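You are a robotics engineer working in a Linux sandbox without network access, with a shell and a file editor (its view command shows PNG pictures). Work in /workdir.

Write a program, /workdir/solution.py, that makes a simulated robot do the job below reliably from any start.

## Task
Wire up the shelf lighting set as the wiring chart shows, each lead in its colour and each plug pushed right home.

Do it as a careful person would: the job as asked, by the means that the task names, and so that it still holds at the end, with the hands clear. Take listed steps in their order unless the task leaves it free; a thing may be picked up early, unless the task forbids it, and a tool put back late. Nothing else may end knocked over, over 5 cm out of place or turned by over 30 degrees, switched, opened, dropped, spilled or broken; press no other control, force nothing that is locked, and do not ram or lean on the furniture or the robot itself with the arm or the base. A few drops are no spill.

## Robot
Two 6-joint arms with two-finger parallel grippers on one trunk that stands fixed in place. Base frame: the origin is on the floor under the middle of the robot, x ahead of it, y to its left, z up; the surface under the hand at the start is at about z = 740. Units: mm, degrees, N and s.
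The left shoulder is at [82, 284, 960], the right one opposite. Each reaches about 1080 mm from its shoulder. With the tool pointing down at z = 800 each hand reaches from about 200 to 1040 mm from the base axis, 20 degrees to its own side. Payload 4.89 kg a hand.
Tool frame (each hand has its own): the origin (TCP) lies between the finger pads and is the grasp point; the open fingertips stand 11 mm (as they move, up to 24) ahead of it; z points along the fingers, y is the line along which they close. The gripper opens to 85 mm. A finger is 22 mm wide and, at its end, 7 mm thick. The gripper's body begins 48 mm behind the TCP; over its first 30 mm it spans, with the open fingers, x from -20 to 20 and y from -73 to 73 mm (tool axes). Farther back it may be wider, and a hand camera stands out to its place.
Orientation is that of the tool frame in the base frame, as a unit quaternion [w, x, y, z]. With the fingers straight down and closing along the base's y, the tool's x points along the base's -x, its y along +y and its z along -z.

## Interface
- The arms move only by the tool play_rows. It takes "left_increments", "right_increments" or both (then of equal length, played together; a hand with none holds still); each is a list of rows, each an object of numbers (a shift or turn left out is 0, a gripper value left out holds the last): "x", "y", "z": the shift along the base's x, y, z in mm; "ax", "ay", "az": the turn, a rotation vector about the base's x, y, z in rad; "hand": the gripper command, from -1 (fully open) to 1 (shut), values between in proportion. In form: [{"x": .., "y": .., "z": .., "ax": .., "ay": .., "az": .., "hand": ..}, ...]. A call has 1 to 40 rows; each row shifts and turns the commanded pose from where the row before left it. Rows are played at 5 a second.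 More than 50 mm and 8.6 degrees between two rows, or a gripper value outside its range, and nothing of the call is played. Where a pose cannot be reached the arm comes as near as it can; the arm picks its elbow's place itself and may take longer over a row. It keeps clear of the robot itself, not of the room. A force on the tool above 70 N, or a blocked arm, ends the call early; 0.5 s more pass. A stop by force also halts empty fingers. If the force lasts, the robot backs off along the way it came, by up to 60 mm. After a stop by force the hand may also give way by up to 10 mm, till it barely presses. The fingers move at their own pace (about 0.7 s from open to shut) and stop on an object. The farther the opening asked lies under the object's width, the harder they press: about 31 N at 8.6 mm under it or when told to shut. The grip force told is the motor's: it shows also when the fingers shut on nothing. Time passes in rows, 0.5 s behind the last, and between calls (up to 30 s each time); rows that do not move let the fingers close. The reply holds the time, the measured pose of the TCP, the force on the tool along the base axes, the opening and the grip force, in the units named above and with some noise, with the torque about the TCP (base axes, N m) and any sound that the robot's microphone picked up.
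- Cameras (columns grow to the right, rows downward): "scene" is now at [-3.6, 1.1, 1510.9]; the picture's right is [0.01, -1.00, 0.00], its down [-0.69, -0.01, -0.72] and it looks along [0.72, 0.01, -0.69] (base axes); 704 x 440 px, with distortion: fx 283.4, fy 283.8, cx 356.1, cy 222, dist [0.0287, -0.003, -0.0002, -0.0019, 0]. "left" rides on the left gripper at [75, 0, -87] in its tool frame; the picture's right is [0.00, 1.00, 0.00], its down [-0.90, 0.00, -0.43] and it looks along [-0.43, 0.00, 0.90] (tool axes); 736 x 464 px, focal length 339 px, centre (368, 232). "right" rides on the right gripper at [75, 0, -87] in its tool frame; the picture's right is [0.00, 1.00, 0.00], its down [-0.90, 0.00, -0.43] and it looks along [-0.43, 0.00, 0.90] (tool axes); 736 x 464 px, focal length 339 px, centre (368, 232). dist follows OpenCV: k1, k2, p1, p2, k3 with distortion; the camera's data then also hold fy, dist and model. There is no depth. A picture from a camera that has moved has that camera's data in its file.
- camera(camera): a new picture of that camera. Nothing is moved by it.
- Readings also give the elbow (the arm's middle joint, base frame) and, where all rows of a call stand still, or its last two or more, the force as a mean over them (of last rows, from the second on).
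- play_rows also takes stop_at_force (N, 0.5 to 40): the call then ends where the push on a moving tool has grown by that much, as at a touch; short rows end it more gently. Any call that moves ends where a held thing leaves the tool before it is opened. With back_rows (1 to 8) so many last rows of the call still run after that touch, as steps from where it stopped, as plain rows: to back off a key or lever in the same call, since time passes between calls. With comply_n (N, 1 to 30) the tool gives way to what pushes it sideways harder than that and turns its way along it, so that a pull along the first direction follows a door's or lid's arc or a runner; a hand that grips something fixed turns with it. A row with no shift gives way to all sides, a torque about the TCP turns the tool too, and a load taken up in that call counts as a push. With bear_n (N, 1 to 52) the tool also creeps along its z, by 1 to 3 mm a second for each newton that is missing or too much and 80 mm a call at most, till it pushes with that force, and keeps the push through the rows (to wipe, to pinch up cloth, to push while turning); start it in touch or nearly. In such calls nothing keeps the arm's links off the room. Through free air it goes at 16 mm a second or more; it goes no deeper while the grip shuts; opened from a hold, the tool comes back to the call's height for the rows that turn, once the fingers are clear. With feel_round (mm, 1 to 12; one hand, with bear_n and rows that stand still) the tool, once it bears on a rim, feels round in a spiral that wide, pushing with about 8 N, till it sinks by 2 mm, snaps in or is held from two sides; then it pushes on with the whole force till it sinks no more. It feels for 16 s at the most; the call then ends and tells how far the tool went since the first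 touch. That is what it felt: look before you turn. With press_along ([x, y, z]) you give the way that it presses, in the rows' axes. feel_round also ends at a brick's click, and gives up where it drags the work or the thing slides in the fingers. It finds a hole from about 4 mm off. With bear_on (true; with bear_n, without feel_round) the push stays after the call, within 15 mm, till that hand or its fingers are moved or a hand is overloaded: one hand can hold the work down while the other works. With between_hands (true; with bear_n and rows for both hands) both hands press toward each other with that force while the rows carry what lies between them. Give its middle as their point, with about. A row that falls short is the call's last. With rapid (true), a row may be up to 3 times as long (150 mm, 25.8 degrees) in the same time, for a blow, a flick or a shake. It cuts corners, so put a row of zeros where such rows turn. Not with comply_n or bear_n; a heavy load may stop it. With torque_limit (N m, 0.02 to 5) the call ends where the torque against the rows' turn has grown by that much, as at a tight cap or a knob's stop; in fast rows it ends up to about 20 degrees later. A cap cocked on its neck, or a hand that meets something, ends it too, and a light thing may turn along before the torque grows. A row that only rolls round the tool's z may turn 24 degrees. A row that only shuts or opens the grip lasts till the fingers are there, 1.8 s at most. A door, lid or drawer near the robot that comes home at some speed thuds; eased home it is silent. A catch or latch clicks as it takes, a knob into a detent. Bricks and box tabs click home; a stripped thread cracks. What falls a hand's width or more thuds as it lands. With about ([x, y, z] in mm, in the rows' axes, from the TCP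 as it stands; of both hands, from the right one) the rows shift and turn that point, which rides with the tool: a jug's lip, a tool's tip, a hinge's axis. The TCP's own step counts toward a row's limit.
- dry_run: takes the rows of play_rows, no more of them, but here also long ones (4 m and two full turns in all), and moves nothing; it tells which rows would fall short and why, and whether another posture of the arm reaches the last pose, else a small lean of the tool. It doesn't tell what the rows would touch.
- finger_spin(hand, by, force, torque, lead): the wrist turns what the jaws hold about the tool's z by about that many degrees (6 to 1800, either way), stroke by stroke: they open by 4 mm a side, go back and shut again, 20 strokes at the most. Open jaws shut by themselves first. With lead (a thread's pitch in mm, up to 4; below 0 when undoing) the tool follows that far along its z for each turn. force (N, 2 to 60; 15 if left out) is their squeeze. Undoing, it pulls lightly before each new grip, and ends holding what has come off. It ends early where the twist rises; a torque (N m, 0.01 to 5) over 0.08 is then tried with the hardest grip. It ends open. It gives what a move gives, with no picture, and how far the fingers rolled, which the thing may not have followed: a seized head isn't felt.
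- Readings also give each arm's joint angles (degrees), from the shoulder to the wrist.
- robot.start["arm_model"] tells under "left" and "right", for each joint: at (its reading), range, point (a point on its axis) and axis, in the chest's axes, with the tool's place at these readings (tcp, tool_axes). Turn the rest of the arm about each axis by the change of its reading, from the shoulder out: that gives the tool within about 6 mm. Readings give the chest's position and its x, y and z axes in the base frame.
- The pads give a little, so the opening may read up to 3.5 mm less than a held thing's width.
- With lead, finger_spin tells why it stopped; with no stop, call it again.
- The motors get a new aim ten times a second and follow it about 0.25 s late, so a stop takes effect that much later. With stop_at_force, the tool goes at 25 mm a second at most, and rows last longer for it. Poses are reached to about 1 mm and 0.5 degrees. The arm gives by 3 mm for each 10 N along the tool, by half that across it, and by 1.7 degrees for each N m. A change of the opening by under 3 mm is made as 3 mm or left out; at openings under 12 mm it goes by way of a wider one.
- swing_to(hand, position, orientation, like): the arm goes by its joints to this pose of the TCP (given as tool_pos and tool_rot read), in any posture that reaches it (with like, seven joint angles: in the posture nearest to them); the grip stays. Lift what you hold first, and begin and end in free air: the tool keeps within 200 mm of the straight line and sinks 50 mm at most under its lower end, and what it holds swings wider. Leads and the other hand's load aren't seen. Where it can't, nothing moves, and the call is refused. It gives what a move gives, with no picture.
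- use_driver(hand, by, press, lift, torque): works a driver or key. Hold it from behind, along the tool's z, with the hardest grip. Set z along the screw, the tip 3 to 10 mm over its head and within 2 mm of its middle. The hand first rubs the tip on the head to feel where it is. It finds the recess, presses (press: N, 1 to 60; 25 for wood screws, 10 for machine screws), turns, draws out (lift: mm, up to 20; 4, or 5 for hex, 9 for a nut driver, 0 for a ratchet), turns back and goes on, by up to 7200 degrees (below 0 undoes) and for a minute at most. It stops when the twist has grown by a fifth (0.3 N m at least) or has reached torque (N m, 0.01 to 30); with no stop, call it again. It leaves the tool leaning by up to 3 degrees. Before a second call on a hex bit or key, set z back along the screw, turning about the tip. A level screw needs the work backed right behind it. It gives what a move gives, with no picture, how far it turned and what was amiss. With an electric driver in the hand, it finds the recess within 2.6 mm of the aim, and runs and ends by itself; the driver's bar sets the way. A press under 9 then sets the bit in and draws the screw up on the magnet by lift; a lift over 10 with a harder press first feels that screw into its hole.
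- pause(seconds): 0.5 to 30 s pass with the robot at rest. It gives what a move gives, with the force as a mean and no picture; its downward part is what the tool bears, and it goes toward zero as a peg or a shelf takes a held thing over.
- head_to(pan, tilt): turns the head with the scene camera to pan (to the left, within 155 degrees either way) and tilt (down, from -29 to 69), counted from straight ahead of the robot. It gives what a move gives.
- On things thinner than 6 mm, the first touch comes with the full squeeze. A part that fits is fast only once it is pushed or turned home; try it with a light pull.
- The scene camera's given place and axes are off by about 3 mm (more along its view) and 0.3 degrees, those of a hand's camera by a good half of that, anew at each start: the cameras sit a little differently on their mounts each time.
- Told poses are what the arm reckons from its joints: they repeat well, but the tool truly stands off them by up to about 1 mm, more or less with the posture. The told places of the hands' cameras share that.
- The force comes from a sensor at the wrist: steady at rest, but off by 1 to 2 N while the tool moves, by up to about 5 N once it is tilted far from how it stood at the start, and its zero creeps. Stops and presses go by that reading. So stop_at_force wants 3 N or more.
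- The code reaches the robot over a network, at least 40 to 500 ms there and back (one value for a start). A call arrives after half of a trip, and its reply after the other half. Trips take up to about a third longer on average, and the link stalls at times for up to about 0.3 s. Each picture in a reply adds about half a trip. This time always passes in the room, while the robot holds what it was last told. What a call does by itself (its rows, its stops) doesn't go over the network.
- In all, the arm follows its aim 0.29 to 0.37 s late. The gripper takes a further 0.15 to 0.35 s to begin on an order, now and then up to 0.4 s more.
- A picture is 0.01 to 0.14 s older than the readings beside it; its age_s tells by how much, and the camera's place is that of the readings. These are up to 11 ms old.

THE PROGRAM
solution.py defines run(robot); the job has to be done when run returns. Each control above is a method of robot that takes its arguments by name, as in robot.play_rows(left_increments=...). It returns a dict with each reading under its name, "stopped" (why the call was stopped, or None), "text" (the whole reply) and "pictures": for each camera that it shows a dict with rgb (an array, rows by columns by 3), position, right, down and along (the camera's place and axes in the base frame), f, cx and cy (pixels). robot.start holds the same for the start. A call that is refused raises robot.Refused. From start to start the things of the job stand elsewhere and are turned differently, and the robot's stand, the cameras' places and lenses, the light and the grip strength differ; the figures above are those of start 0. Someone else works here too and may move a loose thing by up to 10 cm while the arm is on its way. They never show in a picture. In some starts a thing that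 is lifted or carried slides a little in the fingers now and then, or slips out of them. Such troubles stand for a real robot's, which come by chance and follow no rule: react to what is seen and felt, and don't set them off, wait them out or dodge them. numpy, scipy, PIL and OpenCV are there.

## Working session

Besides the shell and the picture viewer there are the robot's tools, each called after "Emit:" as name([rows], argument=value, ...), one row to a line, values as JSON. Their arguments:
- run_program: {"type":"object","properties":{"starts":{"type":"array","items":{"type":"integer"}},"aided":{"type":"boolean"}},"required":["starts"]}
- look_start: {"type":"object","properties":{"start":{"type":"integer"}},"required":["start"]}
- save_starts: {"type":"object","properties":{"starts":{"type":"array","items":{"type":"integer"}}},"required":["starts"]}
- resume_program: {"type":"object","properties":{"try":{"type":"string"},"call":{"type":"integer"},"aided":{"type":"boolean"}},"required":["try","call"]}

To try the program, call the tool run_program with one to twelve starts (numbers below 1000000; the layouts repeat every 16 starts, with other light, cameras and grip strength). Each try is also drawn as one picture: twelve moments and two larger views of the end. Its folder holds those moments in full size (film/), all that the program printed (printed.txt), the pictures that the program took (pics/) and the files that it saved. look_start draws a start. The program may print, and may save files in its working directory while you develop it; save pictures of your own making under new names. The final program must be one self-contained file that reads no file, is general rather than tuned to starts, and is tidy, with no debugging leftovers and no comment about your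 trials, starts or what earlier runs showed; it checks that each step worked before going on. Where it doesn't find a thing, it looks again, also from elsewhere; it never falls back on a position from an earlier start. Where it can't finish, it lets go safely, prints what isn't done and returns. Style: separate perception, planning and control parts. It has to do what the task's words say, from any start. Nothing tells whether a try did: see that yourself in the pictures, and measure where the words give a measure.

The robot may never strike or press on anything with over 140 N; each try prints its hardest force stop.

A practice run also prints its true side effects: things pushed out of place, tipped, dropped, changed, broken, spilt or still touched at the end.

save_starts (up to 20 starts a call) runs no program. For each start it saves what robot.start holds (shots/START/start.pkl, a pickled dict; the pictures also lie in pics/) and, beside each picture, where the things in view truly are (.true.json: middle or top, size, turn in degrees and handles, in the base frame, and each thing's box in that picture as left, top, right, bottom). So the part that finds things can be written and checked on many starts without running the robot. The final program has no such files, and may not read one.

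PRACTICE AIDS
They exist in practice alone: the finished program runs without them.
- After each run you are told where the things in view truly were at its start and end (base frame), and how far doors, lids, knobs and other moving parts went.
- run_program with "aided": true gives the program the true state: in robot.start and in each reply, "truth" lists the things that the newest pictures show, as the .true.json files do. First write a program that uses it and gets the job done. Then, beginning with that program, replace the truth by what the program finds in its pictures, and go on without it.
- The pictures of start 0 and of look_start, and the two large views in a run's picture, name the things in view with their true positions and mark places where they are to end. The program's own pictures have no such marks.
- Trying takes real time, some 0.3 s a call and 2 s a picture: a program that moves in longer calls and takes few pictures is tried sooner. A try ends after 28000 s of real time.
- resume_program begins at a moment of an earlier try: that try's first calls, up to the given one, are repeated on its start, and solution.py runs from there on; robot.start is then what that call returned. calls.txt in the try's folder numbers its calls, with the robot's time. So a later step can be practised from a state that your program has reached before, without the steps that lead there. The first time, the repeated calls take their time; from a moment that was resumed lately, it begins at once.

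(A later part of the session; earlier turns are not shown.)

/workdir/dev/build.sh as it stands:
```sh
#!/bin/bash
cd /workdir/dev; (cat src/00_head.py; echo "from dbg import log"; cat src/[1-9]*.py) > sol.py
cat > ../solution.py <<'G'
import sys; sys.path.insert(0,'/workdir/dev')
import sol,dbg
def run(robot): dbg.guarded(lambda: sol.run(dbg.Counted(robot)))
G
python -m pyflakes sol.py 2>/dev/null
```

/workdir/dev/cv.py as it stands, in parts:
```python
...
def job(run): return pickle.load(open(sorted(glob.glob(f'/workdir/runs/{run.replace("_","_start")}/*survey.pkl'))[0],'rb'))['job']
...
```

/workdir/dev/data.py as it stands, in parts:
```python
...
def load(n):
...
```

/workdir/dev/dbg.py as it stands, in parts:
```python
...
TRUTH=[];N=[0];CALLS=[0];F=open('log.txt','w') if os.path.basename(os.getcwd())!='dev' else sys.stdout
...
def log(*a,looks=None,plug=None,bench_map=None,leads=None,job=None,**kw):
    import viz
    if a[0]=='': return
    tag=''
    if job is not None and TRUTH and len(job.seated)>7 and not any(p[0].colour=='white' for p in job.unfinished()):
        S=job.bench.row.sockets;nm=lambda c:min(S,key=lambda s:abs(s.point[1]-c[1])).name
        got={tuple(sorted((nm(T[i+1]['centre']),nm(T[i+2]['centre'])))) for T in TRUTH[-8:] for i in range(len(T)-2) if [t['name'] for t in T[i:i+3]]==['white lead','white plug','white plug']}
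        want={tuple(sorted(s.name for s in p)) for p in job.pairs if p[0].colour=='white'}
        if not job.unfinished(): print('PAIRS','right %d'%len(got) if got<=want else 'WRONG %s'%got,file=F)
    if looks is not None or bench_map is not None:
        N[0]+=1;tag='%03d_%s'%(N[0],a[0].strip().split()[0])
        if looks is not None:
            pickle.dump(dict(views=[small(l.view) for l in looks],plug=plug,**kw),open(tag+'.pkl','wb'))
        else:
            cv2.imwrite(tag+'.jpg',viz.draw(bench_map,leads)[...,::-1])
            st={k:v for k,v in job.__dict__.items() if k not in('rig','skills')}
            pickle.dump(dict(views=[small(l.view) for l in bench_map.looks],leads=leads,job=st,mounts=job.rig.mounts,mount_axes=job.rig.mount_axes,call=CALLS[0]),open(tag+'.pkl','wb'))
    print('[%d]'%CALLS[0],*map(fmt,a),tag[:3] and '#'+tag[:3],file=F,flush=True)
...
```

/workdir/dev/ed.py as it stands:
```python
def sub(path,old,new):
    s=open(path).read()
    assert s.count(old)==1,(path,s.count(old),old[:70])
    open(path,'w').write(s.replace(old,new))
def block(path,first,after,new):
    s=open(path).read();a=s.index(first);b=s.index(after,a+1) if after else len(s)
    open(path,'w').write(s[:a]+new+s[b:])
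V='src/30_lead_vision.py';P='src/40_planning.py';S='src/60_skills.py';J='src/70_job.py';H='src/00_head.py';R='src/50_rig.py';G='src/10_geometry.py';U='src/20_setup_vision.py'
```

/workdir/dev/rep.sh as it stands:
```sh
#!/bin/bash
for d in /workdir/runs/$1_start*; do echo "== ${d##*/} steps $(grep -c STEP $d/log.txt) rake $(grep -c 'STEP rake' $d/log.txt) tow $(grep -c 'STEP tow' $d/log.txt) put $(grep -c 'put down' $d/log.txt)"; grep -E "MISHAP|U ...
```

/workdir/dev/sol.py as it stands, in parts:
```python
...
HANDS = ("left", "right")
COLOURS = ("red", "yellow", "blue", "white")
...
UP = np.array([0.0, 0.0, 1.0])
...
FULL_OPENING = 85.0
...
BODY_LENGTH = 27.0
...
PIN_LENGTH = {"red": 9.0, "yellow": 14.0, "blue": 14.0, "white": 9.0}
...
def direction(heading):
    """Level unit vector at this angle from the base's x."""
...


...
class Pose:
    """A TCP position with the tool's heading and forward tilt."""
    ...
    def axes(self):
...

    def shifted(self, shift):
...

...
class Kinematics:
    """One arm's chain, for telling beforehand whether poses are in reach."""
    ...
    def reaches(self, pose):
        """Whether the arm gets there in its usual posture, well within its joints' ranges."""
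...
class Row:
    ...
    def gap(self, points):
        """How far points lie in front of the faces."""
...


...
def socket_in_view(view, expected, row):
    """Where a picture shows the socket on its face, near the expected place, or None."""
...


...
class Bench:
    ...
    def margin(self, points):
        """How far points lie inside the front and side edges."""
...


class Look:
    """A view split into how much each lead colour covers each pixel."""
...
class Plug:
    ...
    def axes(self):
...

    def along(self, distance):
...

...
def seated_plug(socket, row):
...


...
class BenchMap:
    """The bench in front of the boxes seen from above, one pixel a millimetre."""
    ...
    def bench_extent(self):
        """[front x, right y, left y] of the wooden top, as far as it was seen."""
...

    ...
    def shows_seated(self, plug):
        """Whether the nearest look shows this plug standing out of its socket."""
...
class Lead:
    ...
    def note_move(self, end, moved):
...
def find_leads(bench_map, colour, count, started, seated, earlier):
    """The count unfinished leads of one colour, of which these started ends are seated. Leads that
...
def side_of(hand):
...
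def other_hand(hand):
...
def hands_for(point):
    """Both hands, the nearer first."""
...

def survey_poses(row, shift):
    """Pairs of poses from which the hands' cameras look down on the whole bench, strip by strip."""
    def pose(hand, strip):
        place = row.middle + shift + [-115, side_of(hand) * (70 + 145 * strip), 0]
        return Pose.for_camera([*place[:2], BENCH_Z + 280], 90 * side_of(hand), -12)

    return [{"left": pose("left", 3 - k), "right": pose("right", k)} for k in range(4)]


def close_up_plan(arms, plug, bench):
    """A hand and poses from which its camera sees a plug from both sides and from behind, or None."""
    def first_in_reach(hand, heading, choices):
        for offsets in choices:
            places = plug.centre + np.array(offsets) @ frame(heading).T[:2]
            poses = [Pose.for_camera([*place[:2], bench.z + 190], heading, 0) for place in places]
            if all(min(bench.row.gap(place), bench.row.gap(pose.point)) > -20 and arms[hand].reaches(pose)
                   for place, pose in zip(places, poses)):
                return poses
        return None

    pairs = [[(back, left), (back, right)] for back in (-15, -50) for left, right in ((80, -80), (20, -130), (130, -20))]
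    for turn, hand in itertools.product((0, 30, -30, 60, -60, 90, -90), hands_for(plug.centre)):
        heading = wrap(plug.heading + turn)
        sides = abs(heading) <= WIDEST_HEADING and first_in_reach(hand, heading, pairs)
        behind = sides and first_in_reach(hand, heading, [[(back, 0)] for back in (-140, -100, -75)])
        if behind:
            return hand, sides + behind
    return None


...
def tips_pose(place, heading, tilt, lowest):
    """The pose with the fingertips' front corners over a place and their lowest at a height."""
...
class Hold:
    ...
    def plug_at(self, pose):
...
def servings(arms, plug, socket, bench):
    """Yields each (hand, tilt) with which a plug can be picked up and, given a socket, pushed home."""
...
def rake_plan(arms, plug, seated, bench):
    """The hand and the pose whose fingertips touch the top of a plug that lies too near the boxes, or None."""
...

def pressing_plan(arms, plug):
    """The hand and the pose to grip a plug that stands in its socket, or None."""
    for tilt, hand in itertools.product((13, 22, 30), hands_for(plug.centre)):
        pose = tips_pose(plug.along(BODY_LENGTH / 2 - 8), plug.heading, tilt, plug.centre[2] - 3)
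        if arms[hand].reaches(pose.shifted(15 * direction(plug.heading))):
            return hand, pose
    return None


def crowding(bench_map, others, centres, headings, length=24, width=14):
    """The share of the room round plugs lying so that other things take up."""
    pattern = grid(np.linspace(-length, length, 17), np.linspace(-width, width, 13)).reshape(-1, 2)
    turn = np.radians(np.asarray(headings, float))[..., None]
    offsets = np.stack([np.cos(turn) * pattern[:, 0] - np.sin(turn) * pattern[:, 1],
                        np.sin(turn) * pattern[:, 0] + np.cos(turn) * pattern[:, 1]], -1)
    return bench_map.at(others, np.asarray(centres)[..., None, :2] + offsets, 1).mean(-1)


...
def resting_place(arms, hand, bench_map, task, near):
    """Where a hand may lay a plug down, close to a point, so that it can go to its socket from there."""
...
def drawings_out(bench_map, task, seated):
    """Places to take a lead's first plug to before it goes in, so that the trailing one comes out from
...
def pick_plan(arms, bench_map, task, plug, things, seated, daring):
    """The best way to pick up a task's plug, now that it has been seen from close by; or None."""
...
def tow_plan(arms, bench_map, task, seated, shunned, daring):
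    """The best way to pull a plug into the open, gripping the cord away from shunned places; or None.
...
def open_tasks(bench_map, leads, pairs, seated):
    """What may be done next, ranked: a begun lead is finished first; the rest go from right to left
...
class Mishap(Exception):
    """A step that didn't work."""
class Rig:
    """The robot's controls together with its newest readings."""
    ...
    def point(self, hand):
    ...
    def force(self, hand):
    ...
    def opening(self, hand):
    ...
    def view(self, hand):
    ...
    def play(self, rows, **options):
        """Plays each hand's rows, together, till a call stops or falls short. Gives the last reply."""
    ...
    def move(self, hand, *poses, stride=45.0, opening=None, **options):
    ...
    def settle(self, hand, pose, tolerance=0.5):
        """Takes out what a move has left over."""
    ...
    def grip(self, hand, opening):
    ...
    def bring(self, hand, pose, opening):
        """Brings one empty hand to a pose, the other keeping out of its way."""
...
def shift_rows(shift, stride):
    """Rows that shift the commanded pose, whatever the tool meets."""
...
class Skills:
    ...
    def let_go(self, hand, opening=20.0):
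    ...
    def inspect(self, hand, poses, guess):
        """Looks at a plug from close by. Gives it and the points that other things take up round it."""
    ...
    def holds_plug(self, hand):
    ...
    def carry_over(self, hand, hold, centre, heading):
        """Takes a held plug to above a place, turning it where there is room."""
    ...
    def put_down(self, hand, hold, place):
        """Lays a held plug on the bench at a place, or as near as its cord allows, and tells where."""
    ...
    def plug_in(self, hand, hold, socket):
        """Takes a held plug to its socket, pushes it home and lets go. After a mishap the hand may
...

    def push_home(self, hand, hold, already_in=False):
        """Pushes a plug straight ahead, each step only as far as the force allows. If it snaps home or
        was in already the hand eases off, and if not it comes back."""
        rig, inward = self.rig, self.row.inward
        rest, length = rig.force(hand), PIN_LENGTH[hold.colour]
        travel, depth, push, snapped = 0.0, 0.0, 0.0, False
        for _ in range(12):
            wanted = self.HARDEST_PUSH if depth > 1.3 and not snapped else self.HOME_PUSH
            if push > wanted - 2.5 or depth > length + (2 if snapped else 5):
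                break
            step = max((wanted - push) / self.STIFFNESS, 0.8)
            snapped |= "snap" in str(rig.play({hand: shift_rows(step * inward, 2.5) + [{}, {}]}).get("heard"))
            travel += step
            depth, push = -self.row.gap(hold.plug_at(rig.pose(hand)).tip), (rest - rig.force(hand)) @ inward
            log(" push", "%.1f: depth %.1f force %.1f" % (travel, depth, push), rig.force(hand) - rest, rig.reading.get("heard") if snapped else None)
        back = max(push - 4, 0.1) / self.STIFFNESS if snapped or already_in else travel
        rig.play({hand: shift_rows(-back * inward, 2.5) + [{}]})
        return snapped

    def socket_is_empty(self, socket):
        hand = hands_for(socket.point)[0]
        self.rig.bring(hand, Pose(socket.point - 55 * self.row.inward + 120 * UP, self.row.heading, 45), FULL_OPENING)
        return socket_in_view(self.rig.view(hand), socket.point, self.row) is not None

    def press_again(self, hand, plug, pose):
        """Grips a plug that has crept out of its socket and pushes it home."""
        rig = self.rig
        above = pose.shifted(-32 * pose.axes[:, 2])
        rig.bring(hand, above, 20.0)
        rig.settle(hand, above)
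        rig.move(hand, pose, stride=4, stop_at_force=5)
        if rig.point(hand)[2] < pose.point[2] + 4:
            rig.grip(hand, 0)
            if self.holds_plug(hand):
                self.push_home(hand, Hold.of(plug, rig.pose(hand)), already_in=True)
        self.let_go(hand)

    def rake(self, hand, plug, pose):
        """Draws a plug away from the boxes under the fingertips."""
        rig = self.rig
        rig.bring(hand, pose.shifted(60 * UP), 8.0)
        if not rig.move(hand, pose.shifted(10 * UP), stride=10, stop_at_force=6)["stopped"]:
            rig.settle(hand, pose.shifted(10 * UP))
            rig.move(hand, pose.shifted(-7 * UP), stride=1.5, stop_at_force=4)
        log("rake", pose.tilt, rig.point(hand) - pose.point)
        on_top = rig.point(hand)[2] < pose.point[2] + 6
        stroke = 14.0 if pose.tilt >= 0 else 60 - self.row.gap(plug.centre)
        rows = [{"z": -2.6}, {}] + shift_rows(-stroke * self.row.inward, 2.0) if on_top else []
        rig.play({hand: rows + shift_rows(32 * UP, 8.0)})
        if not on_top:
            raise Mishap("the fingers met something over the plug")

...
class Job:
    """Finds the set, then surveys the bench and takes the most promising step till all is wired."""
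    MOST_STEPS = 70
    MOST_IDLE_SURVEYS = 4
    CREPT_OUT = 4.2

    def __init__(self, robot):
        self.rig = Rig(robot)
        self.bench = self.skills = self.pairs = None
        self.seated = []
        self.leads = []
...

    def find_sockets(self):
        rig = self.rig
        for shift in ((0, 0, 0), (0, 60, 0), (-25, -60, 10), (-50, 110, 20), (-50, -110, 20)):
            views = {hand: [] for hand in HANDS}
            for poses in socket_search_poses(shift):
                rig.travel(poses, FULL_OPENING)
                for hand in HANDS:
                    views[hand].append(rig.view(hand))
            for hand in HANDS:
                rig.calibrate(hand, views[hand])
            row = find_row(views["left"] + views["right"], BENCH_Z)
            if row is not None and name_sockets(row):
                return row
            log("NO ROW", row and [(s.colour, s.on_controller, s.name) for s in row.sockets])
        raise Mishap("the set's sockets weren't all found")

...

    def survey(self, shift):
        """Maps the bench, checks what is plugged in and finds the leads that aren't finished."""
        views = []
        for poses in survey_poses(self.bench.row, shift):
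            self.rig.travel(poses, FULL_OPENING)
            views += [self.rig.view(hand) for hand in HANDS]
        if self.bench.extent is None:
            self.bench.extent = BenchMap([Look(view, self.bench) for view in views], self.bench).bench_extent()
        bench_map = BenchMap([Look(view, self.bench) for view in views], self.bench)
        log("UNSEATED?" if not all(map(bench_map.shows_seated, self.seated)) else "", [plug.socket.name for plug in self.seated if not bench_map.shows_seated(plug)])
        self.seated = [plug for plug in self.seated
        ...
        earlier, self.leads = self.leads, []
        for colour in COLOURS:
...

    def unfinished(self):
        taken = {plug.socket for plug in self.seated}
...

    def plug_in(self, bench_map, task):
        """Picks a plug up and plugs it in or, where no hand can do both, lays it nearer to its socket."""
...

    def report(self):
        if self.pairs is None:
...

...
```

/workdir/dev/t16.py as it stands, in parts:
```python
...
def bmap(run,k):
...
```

View /workdir/v/a.png

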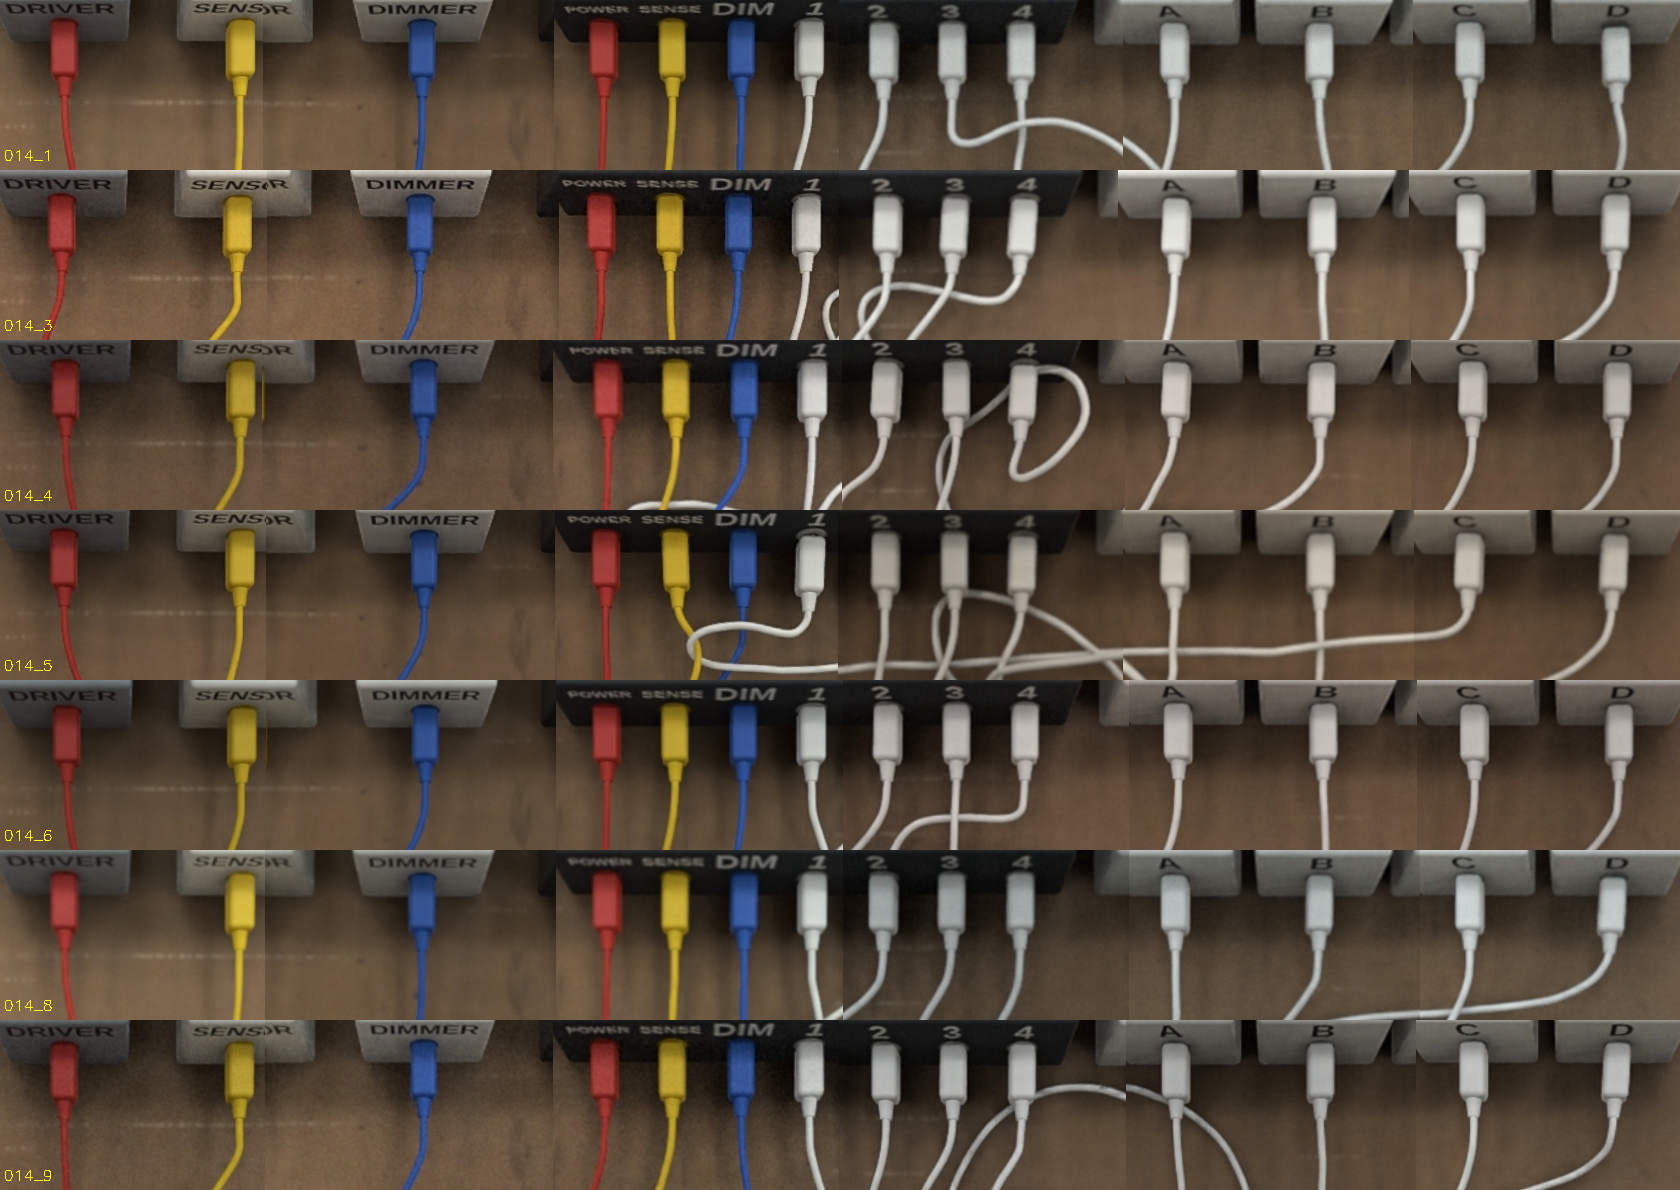

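```bash
cd /workdir/dev; python - <<'E'
from ed import *
sub(P,'def close_up_plan(arms, plug, bench):','def close_up_plan(arms, first_hand, plug, bench):')
sub(P,'itertools.product((0, 30, -30, 60, -60, 90, -90), hands_for(plug.centre)):','itertools.product((0, 30, -30, 60, -60, 90, -90), (first_hand, other_hand(first_hand))):')
block(P,"def pressing_plan(","def crowding(",'''def pressing_plan(arms, plug):
    """The hand and the pose to grip a plug that stands in its socket, even if partly out; or None."""
    for tilt, hand in itertools.product((13, 22, 30), hands_for(plug.centre)):
        pose = tips_pose(plug.along(BODY_LENGTH / 2 - 11), plug.heading, tilt, plug.centre[2] - 4)
        if arms[hand].reaches(pose.shifted(15 * direction(plug.heading))):
            return hand, pose
    return None


''')
block(S,"    def push_home(","    def socket_is_empty",'''    def push(self, hand, way, force):
        """Runs the commanded pose ahead by as much as would bring a blocked plug's push up to this force.
        Gives that step and whether a snap was heard."""
        step = max(force / self.STIFFNESS, 0.8)
        return step, "snap" in str(self.rig.play({hand: shift_rows(step * way, 2.5) + [{}, {}]}).get("heard"))

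    def push_home(self, hand, hold):
        """Pushes a plug straight ahead, each step only as far as the force allows. If it snaps home the
        hand eases off, and if not it comes back."""
        rig, inward = self.rig, self.row.inward
        rest, length = rig.force(hand), PIN_LENGTH[hold.colour]
        travel, depth, push, snapped = 0.0, 0.0, 0.0, False
        for _ in range(12):
            wanted = self.HARDEST_PUSH if depth > 1.3 and not snapped else self.HOME_PUSH
            if push > wanted - 2.5 or depth > length + (2 if snapped else 5):
                break
            step, snap = self.push(hand, wanted - push)
            travel, snapped = travel + step, snapped or snap
            depth, push = -self.row.gap(hold.plug_at(rig.pose(hand)).tip), (rest - rig.force(hand)) @ inward
            log(" push", "%.1f: depth %.1f force %.1f" % (travel, depth, push), rig.force(hand) - rest, rig.reading.get("heard") if snapped else None)
        self.ease_off(hand, max(push - 4, 0.1) / self.STIFFNESS if snapped else travel)
        return snapped

    def ease_off(self, hand, distance):
        self.rig.play({hand: shift_rows(-distance * self.row.inward, 2.5) + [{}]})

''')
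sub(S,"def push(self, hand, way, force):","def push(self, hand, force):")
sub(S,"shift_rows(step * way, 2.5)","shift_rows(step * self.row.inward, 2.5)")
sub(S,"would bring a blocked plug's push up to this force.","adds this force to the push on a blocked plug.")
block(S,"    def socket_is_empty(","    def rake(",'''    def socket_is_empty(self, socket):
        hand = hands_for(socket.point)[0]
        self.rig.bring(hand, Pose(socket.point - 55 * self.row.inward + 120 * UP, self.row.heading, 45), FULL_OPENING)
        return socket_in_view(self.rig.view(hand), socket.point, self.row) is not None

    def press_again(self, hand, pose):
        """Grips a plug that stands in its socket and pushes it right home."""
        rig = self.rig
        above = pose.shifted(-32 * pose.axes[:, 2])
        rig.bring(hand, above, 20.0)
        rig.settle(hand, above)
        rest, push = rig.force(hand), 0.0
        if not rig.move(hand, pose, stride=4, stop_at_force=4)["stopped"]:
            rig.grip(hand, 0)
        log("press grip", rig.opening(hand), rig.force(hand) - rest)
        start = rig.point(hand)
        for _ in range(8):
            if not self.holds_plug(hand) or push > self.HOME_PUSH or (rig.point(hand) - start) @ self.row.inward > 10:
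                break
            self.push(hand, self.HOME_PUSH + 2.5 - push)
            push = (rest - rig.force(hand)) @ self.row.inward
            log(" press", "moved %.1f force %.1f" % ((rig.point(hand) - start) @ self.row.inward, push), rig.force(hand) - rest, rig.reading.get("heard"))
        self.ease_off(hand, max(push - 4, 0.1) / self.STIFFNESS)
        self.let_go(hand)
        if push < self.HOME_PUSH - 5:
            raise Mishap("the fingers got no hold of it")

''')
block(J,"    MOST_STEPS = 70","    def find_sockets",'''    MOST_STEPS = 80
    MOST_IDLE_SURVEYS = 4
    CREPT_OUT = 3.5

    def __init__(self, robot):
        self.rig = Rig(robot)
        self.bench = self.skills = self.pairs = None
        self.seated = []
        self.leads = []
        self.tried = []             # (way, place of the plug) of the steps taken
        self.shunned = []           # places where cords were gripped
        self.crept = []             # plugs that were seen to stand off their sockets

''')
block(J,"    def survey(self, shift):","    def unfinished",'''    def survey(self, aside=0.0):
        """Maps the bench, checks what is plugged in and finds the leads that aren't finished."""
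        views = []
        for poses in survey_poses(self.bench.row, aside):
            self.rig.travel(poses, FULL_OPENING)
            views += [self.rig.view(hand) for hand in HANDS]
        if self.bench.extent is None:
            self.bench.extent = BenchMap([Look(view, self.bench) for view in views], self.bench).bench_extent()
        bench_map = BenchMap([Look(view, self.bench) for view in views], self.bench)
        self.check_seated(bench_map)
        earlier, self.leads = self.leads, []
        for colour in COLOURS:
            pairs = [pair for pair in self.unfinished() if pair[0].colour == colour]
            started = [plug for plug in self.seated if any(plug.socket in pair for pair in pairs)]
            if pairs:
                self.leads += find_leads(bench_map, colour, len(pairs), started, self.seated, earlier)
        log("survey", [(lead.colour[0], len(lead.ends), round(min(lead.sureness, 99))) for lead in self.leads], bench_map=bench_map, leads=self.leads, job=self)
        return bench_map

    def check_seated(self, bench_map):
        """Strikes off the plugs that have come out, and presses in those that are on their way out."""
        standoffs = np.nan_to_num([bench_map.standoff(plug) for plug in self.seated])
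        usual = np.median(np.r_[standoffs, 1.0, 1.0])
        log("standoffs" if len(self.seated) == 14 else "", standoffs)
        for plug, standoff in zip(list(self.seated), standoffs):
            if bench_map.shows_seated(plug) and standoff < usual + self.CREPT_OUT or self.crept.count(plug) >= 3:
                continue
            log("UNSEATED?", plug.socket.name, standoff)
            if self.skills.socket_is_empty(plug.socket):
                self.seated.remove(plug)
            else:
                self.crept.append(plug)
                self.press_again(plug)

    def press_again(self, plug):
        """Pushes a seated plug right home, and tells whether that went smoothly."""
        plan = pressing_plan(self.rig.arms, plug)
        try:
            if plan is None:
                raise Mishap("it is out of reach")
            self.skills.press_again(*plan)
        except Mishap as mishap:
            print(f"Couldn't press the plug in {plug.socket.name} again: {mishap}.")
            log("MISHAP press", plug.socket.name, mishap)
            return False
        return True

''')
block(J,"    def plug_in(self, bench_map, task):","    def report(",'''    def plug_in(self, bench_map, task, daring):
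        """Picks a plug up and plugs it in or, where no hand can do both, lays it nearer to its socket."""
        arms, skills, bench = self.rig.arms, self.skills, self.bench
        if np.isinf(task.plug.doubt) or bench.margin(task.plug.centre) < 3:
            return False
        serving = next(itertools.chain(*(servings(arms, task.plug, socket, bench) for socket in (task.socket, None))), None)
        close_up = serving and close_up_plan(arms, serving[0], task.plug, bench)
        if close_up is None:
            return False
        log("STEP plug", task.plug, task.socket.name)
        plug, things = skills.inspect(*close_up, task.plug)
        pick = pick_plan(arms, bench_map, task, plug, things, self.seated, daring)
        if pick is None:
            raise Mishap("there is no room for the fingers")
        log("grasp", pick.grasp.hand, "tilt %.0f" % pick.grasp.pose.tilt, pick.grasp, pick.direct, pick.via)
        hand, hold = pick.grasp.hand, skills.pick(plug, pick.grasp)
        near = task.socket.point - 130 * bench.row.inward
        try:
            if pick.via is not None:
                skills.carry_over(hand, hold, pick.via.centre, pick.via.heading)
            if pick.direct:
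                skills.plug_in(hand, hold, task.socket)
                self.seated.append(seated_plug(task.socket, bench.row))
                task.lead.note_move(task.plug, self.seated[-1])
        except CordCaught:
            near = plug.centre
            raise
        finally:
            if skills.holds_plug(hand):
                place = resting_place(arms, hand, bench_map, task, near) or plug
                log("put down", place)
                task.lead.note_move(task.plug, skills.put_down(hand, hold, place))
        return True

    def rake(self, bench_map, task, daring):
        if np.isinf(task.plug.doubt) or self.bench.row.gap(task.plug.centre) > 52:
            return False
        plan = rake_plan(self.rig.arms, task.plug, self.seated, self.bench)
        if plan is not None:
            log("STEP rake", task.plug)
            self.skills.rake(plan[0], task.plug, plan[1])
        return plan is not None

    def tow(self, bench_map, task, daring):
        plan = tow_plan(self.rig.arms, bench_map, task, self.seated, self.shunned[-4:], daring)
        if plan is not None:
            log("STEP tow", task.plug)
            self.shunned.append(plan.place)
            self.skills.tow(task.lead.colour, plan)
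        return plan is not None

    def take_step(self, bench_map, idle):
        """Does the most promising thing, preferring what hasn't been tried where a plug now lies, and
        daring more where other things have. Tells whether there was anything to do."""
        steps = []
        for task in open_tasks(bench_map, self.leads, self.pairs, self.seated):
            tries = [name for name, place in self.tried if np.linalg.norm(place - task.plug.centre) < 5]
            for way, effort in ((self.plug_in, 0), (self.rake, 10), (self.tow, 160)):
                steps.append((task.rank + effort + 330 * tries.count(way.__name__), way, task, idle + len(tries) // 2))
        for _, way, task, daring in sorted(steps, key=lambda step: step[0]):
            try:
                if not way(bench_map, task, min(daring, 3)):
                    continue
            except Mishap as mishap:
                print(f"Trying anew with the {task.plug.colour} plug for {task.socket.name}: {mishap}.")
                log("MISHAP", mishap)
            self.tried.append((way.__name__, task.plug.centre))
            return True
        return False

    def wire(self):
        """Takes steps till every plug is in, and tells whether it came to that."""
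        idle = 0
        while len(self.tried) < self.MOST_STEPS and idle <= self.MOST_IDLE_SURVEYS:
            bench_map = self.survey(30.0 * idle * (-1) ** idle)
            if not self.unfinished():
                return True
            idle = 0 if self.take_step(bench_map, idle) else idle + 1
        return False

    def press_all_home(self):
        """Pushes every plug once more, since a tug on its cord draws a plug out too little to be seen.
        Where the fingers have met a cord on the way, the other plugs are gone over again."""
        plugs = sorted(self.seated, key=lambda plug: plug.centre[1])
        smooth = [plug for plug in plugs if self.press_again(plug)]
        if len(smooth) < len(plugs):
            for plug in [plug for plug in plugs if plug not in smooth] + smooth:
                self.press_again(plug)

    def work(self):
        while True:
            complete = self.wire()
            self.press_all_home()
            self.survey()
            if not (complete and self.unfinished()):
                return

''')
sub(P,"def survey_poses(row, shift):","def survey_poses(row, aside):")
sub(P,"place = row.middle + shift + [-115, side_of(hand) * (70 + 145 * strip), 0]","place = row.middle + [-115, aside + side_of(hand) * (70 + 145 * strip), 0]")
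s=open('dbg.py').read()
s=s.replace("        if not job.unfinished(): print('PAIRS'","""        if not job.unfinished():
            dx={nm(t['centre']):(round(job.bench.row.gap(np.array(t['centre']))-(11.5 if t['name'][0] in 'yb' else 14),1)) for T in TRUTH[-8:] for t in T if t['name'].endswith('plug')}
            print('TRUE OUT',np.array([dx.get(s.name,np.nan) for s in S]),file=F)
        if not job.unfinished(): print('PAIRS'""")
open('dbg.py','w').write(s)
E
sed -i 's/PAIRS|crept/PAIRS|TRUE OUT/' rep.sh; ./build.sh; cat > t24.py <<'E'
from t16 import *
import pickle
for run,k in (('014_2',48),('014_2',60),('014_2',42),('014_5',26),('014_5',30),('014_5',36),('014_3',53),('014_1',14)):
    st=pickle.load(open('/workdir/shots/%s/start.pkl'%run.split('_')[1],'rb'))
    arms={h:Kinematics(st,h) for h in HANDS}
    d,m=bmap(run,k);j=d['job'];b=j['bench']
    for t in sorted(open_tasks(m,d['leads'],j['pairs'],j['seated']),key=lambda t:t.rank)[:2]:
        t0=time.time();s=next(servings(arms,t.plug,None,b),None);cu=s and close_up_plan(arms,s[0],t.plug,b)
        p=pick_plan(arms,m,t,t.plug,np.zeros((0,3)),j['seated'],0);t1=time.time()
        tw=[tow_plan(arms,m,t,j['seated'],[],x) for x in (0,2)]
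        print(run,k,t.plug.colour,t.plug.centre,t.plug.heading,t.socket.name,round(t.rank),s,cu and (cu[0],cu[1][0].heading),p and (p.grasp.hand,p.direct,p.via and p.via.centre),'%.1fs'%(t1-t0),[x and x.place for x in tw],'%.1fs'%(time.time()-t1))
        print('    ',[(round(c),v and round(v.centre[1])) for c,v in drawings_out(m,t,j['seated'])[:6]], [(h,pressing_plan(arms,q) is not None) for h,q in enumerate(j['seated']) if pressing_plan(arms,q) is None])
E
python t24.py
```

```text
014_2 48 yellow [823.4  31.8 746.5] -52.5 SENSE -721 ('left', 13) ('left', np.float64(-52.5)) ('left', True, None) 0.1s [array([777.7,  86.8, 742. ]), array([777.7,  86.8, 742. ])] 0.1s
     [(0, None)] []
014_2 48 red [719.4 217.8 746.5] 77.5 DRIVER 258 ('left', 13) ('left', np.float64(77.5)) ('left', True, array([694.4, 535.6, 740. ])) 0.1s [array([709.6, 174.8, 742. ]), array([709.6, 174.8, 742. ])] 0.1s
     [(85, 536), (86, 546), (87, 556), (88, 566), (89, 576), (90, 586)] []
014_2 60 yellow [825.4  32.8 746.5] -40.0 SENSE -727 ('left', 13) ('left', np.float64(-40.0)) ('left', True, None) 0.1s [None, array([750.4, 109.3, 742. ])] 0.1s
     [(0, None)] []
014_2 42 yellow [793.4 170.8 746.5] 67.5 SENSOR 202 ('left', 13) ('left', np.float64(67.5)) ('left', True, array([764.4, 535.5, 740. ])) 0.1s [array([781.9, 131.1, 742. ]), array([781.9, 131.1, 742. ])] 0.1s
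     [(125, 535), (130, 545), (134, 555), (144, 565), (155, 575), (156, 585)] []
014_2 42 yellow [ 867.4 -287.2  746.5] -95.0 SENSE 253 None None None 0.0s [array([822.4,   8.5, 742. ]), array([822.4,   8.5, 742. ])] 0.4s
     [(19, None), (62, -351), (62, -371), (63, -361), (74, -381), (95, -691)] []
014_5 26 white [ 852.3 -293.5  746.5] -82.5 LIGHT C 30 None None None 0.0s [array([ 836.7, -176.5,  742. ]), array([ 836.7, -176.5,  742. ])] 0.1s
     [(70, None), (71, -428), (72, -438), (73, -448), (73, -458), (74, -468)] []
014_5 26 white [787.3 220.5 746.5] 95.0 channel 1 64 ('left', 13) ('left', np.float64(95.0)) ('left', True, array([765.3, 538.5, 740. ])) 0.1s [array([791. , 179.1, 742. ]), array([791. , 179.1, 742. ])] 0.1s
     [(52, 538), (55, 528), (68, 518), (71, 238), (78, 228), (80, 548)] []
014_5 30 white [ 840.3 -299.5  746.5] -90.0 LIGHT C -781 ('right', 13) ('right', np.float64(-90.0)) ('right', True, None) 0.0s [array([ 844.5, -174.2,  742. ]), array([ 840.8, -258. ,  742. ])] 0.1s
     [(0, None)] []
014_5 30 blue [859.3 285.5 746.5] 90.0 DIMMER 156 None None None 0.0s [None, None] 0.7s
     [(40, 540), (41, 550), (42, 560), (42, 570), (43, 580), (44, 590)] []
014_5 36 white [ 841.3 -252.5  746.5] -80.0 LIGHT C -783 ('right', 13) ('right', np.float64(-80.0)) None 0.1s [array([ 765.4, -235.4,  742. ]), array([ 765.4, -235.4,  742. ])] 0.1s
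     [(0, None)] []
014_5 36 blue [859.3 285.5 746.5] 90.0 DIMMER 157 None None None 0.0s [None, None] 0.7s
     [(39, 523), (39, 513), (39, 533), (40, 543), (41, 553), (42, 563)] []
014_3 53 yellow [684.9 380.2 746.5] 87.5 SENSOR 227 ('left', 13) ('left', np.float64(87.5)) ('left', True, array([758.9, 689.2, 740. ])) 0.1s [array([697.4,  95.5, 742. ]), array([697.4,  95.5, 742. ])] 0.1s
     [(117, 689), (133, 679), (156, 669), (177, 639), (179, 659), (195, 649)] []
014_3 53 red [692.9 468.2 746.5] 87.5 DRIVER 246 ('left', 13) ('left', np.float64(87.5)) ('left', True, array([696.9, 585.3, 740. ])) 0.1s [array([691.4, 426.2, 742. ]), array([691.4, 426.2, 742. ])] 0.1s
     [(192, 585), (195, 575), (196, 635), (213, 645), (216, 655), (221, 595)] []
014_1 14 white [844.   53.1 746.5] 75.0 channel 3 -753 ('left', 13) ('left', np.float64(75.0)) ('right', True, None) 0.1s [array([826.3, -16.1, 742. ]), array([826.3, -16.1, 742. ])] 0.1s
     [(0, None)] []
014_1 14 white [ 717.  -306.9  746.5] -90.0 LIGHT A -4 ('right', 13) ('right', np.float64(-90.0)) ('right', True, None) 0.1s [array([ 715.8, -263.3,  742. ]), array([ 715.8, -263.3,  742. ])] 0.2s
     [(15, None), (63, -328), (63, -318), (63, -338), (64, -348), (65, -358)] []
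```

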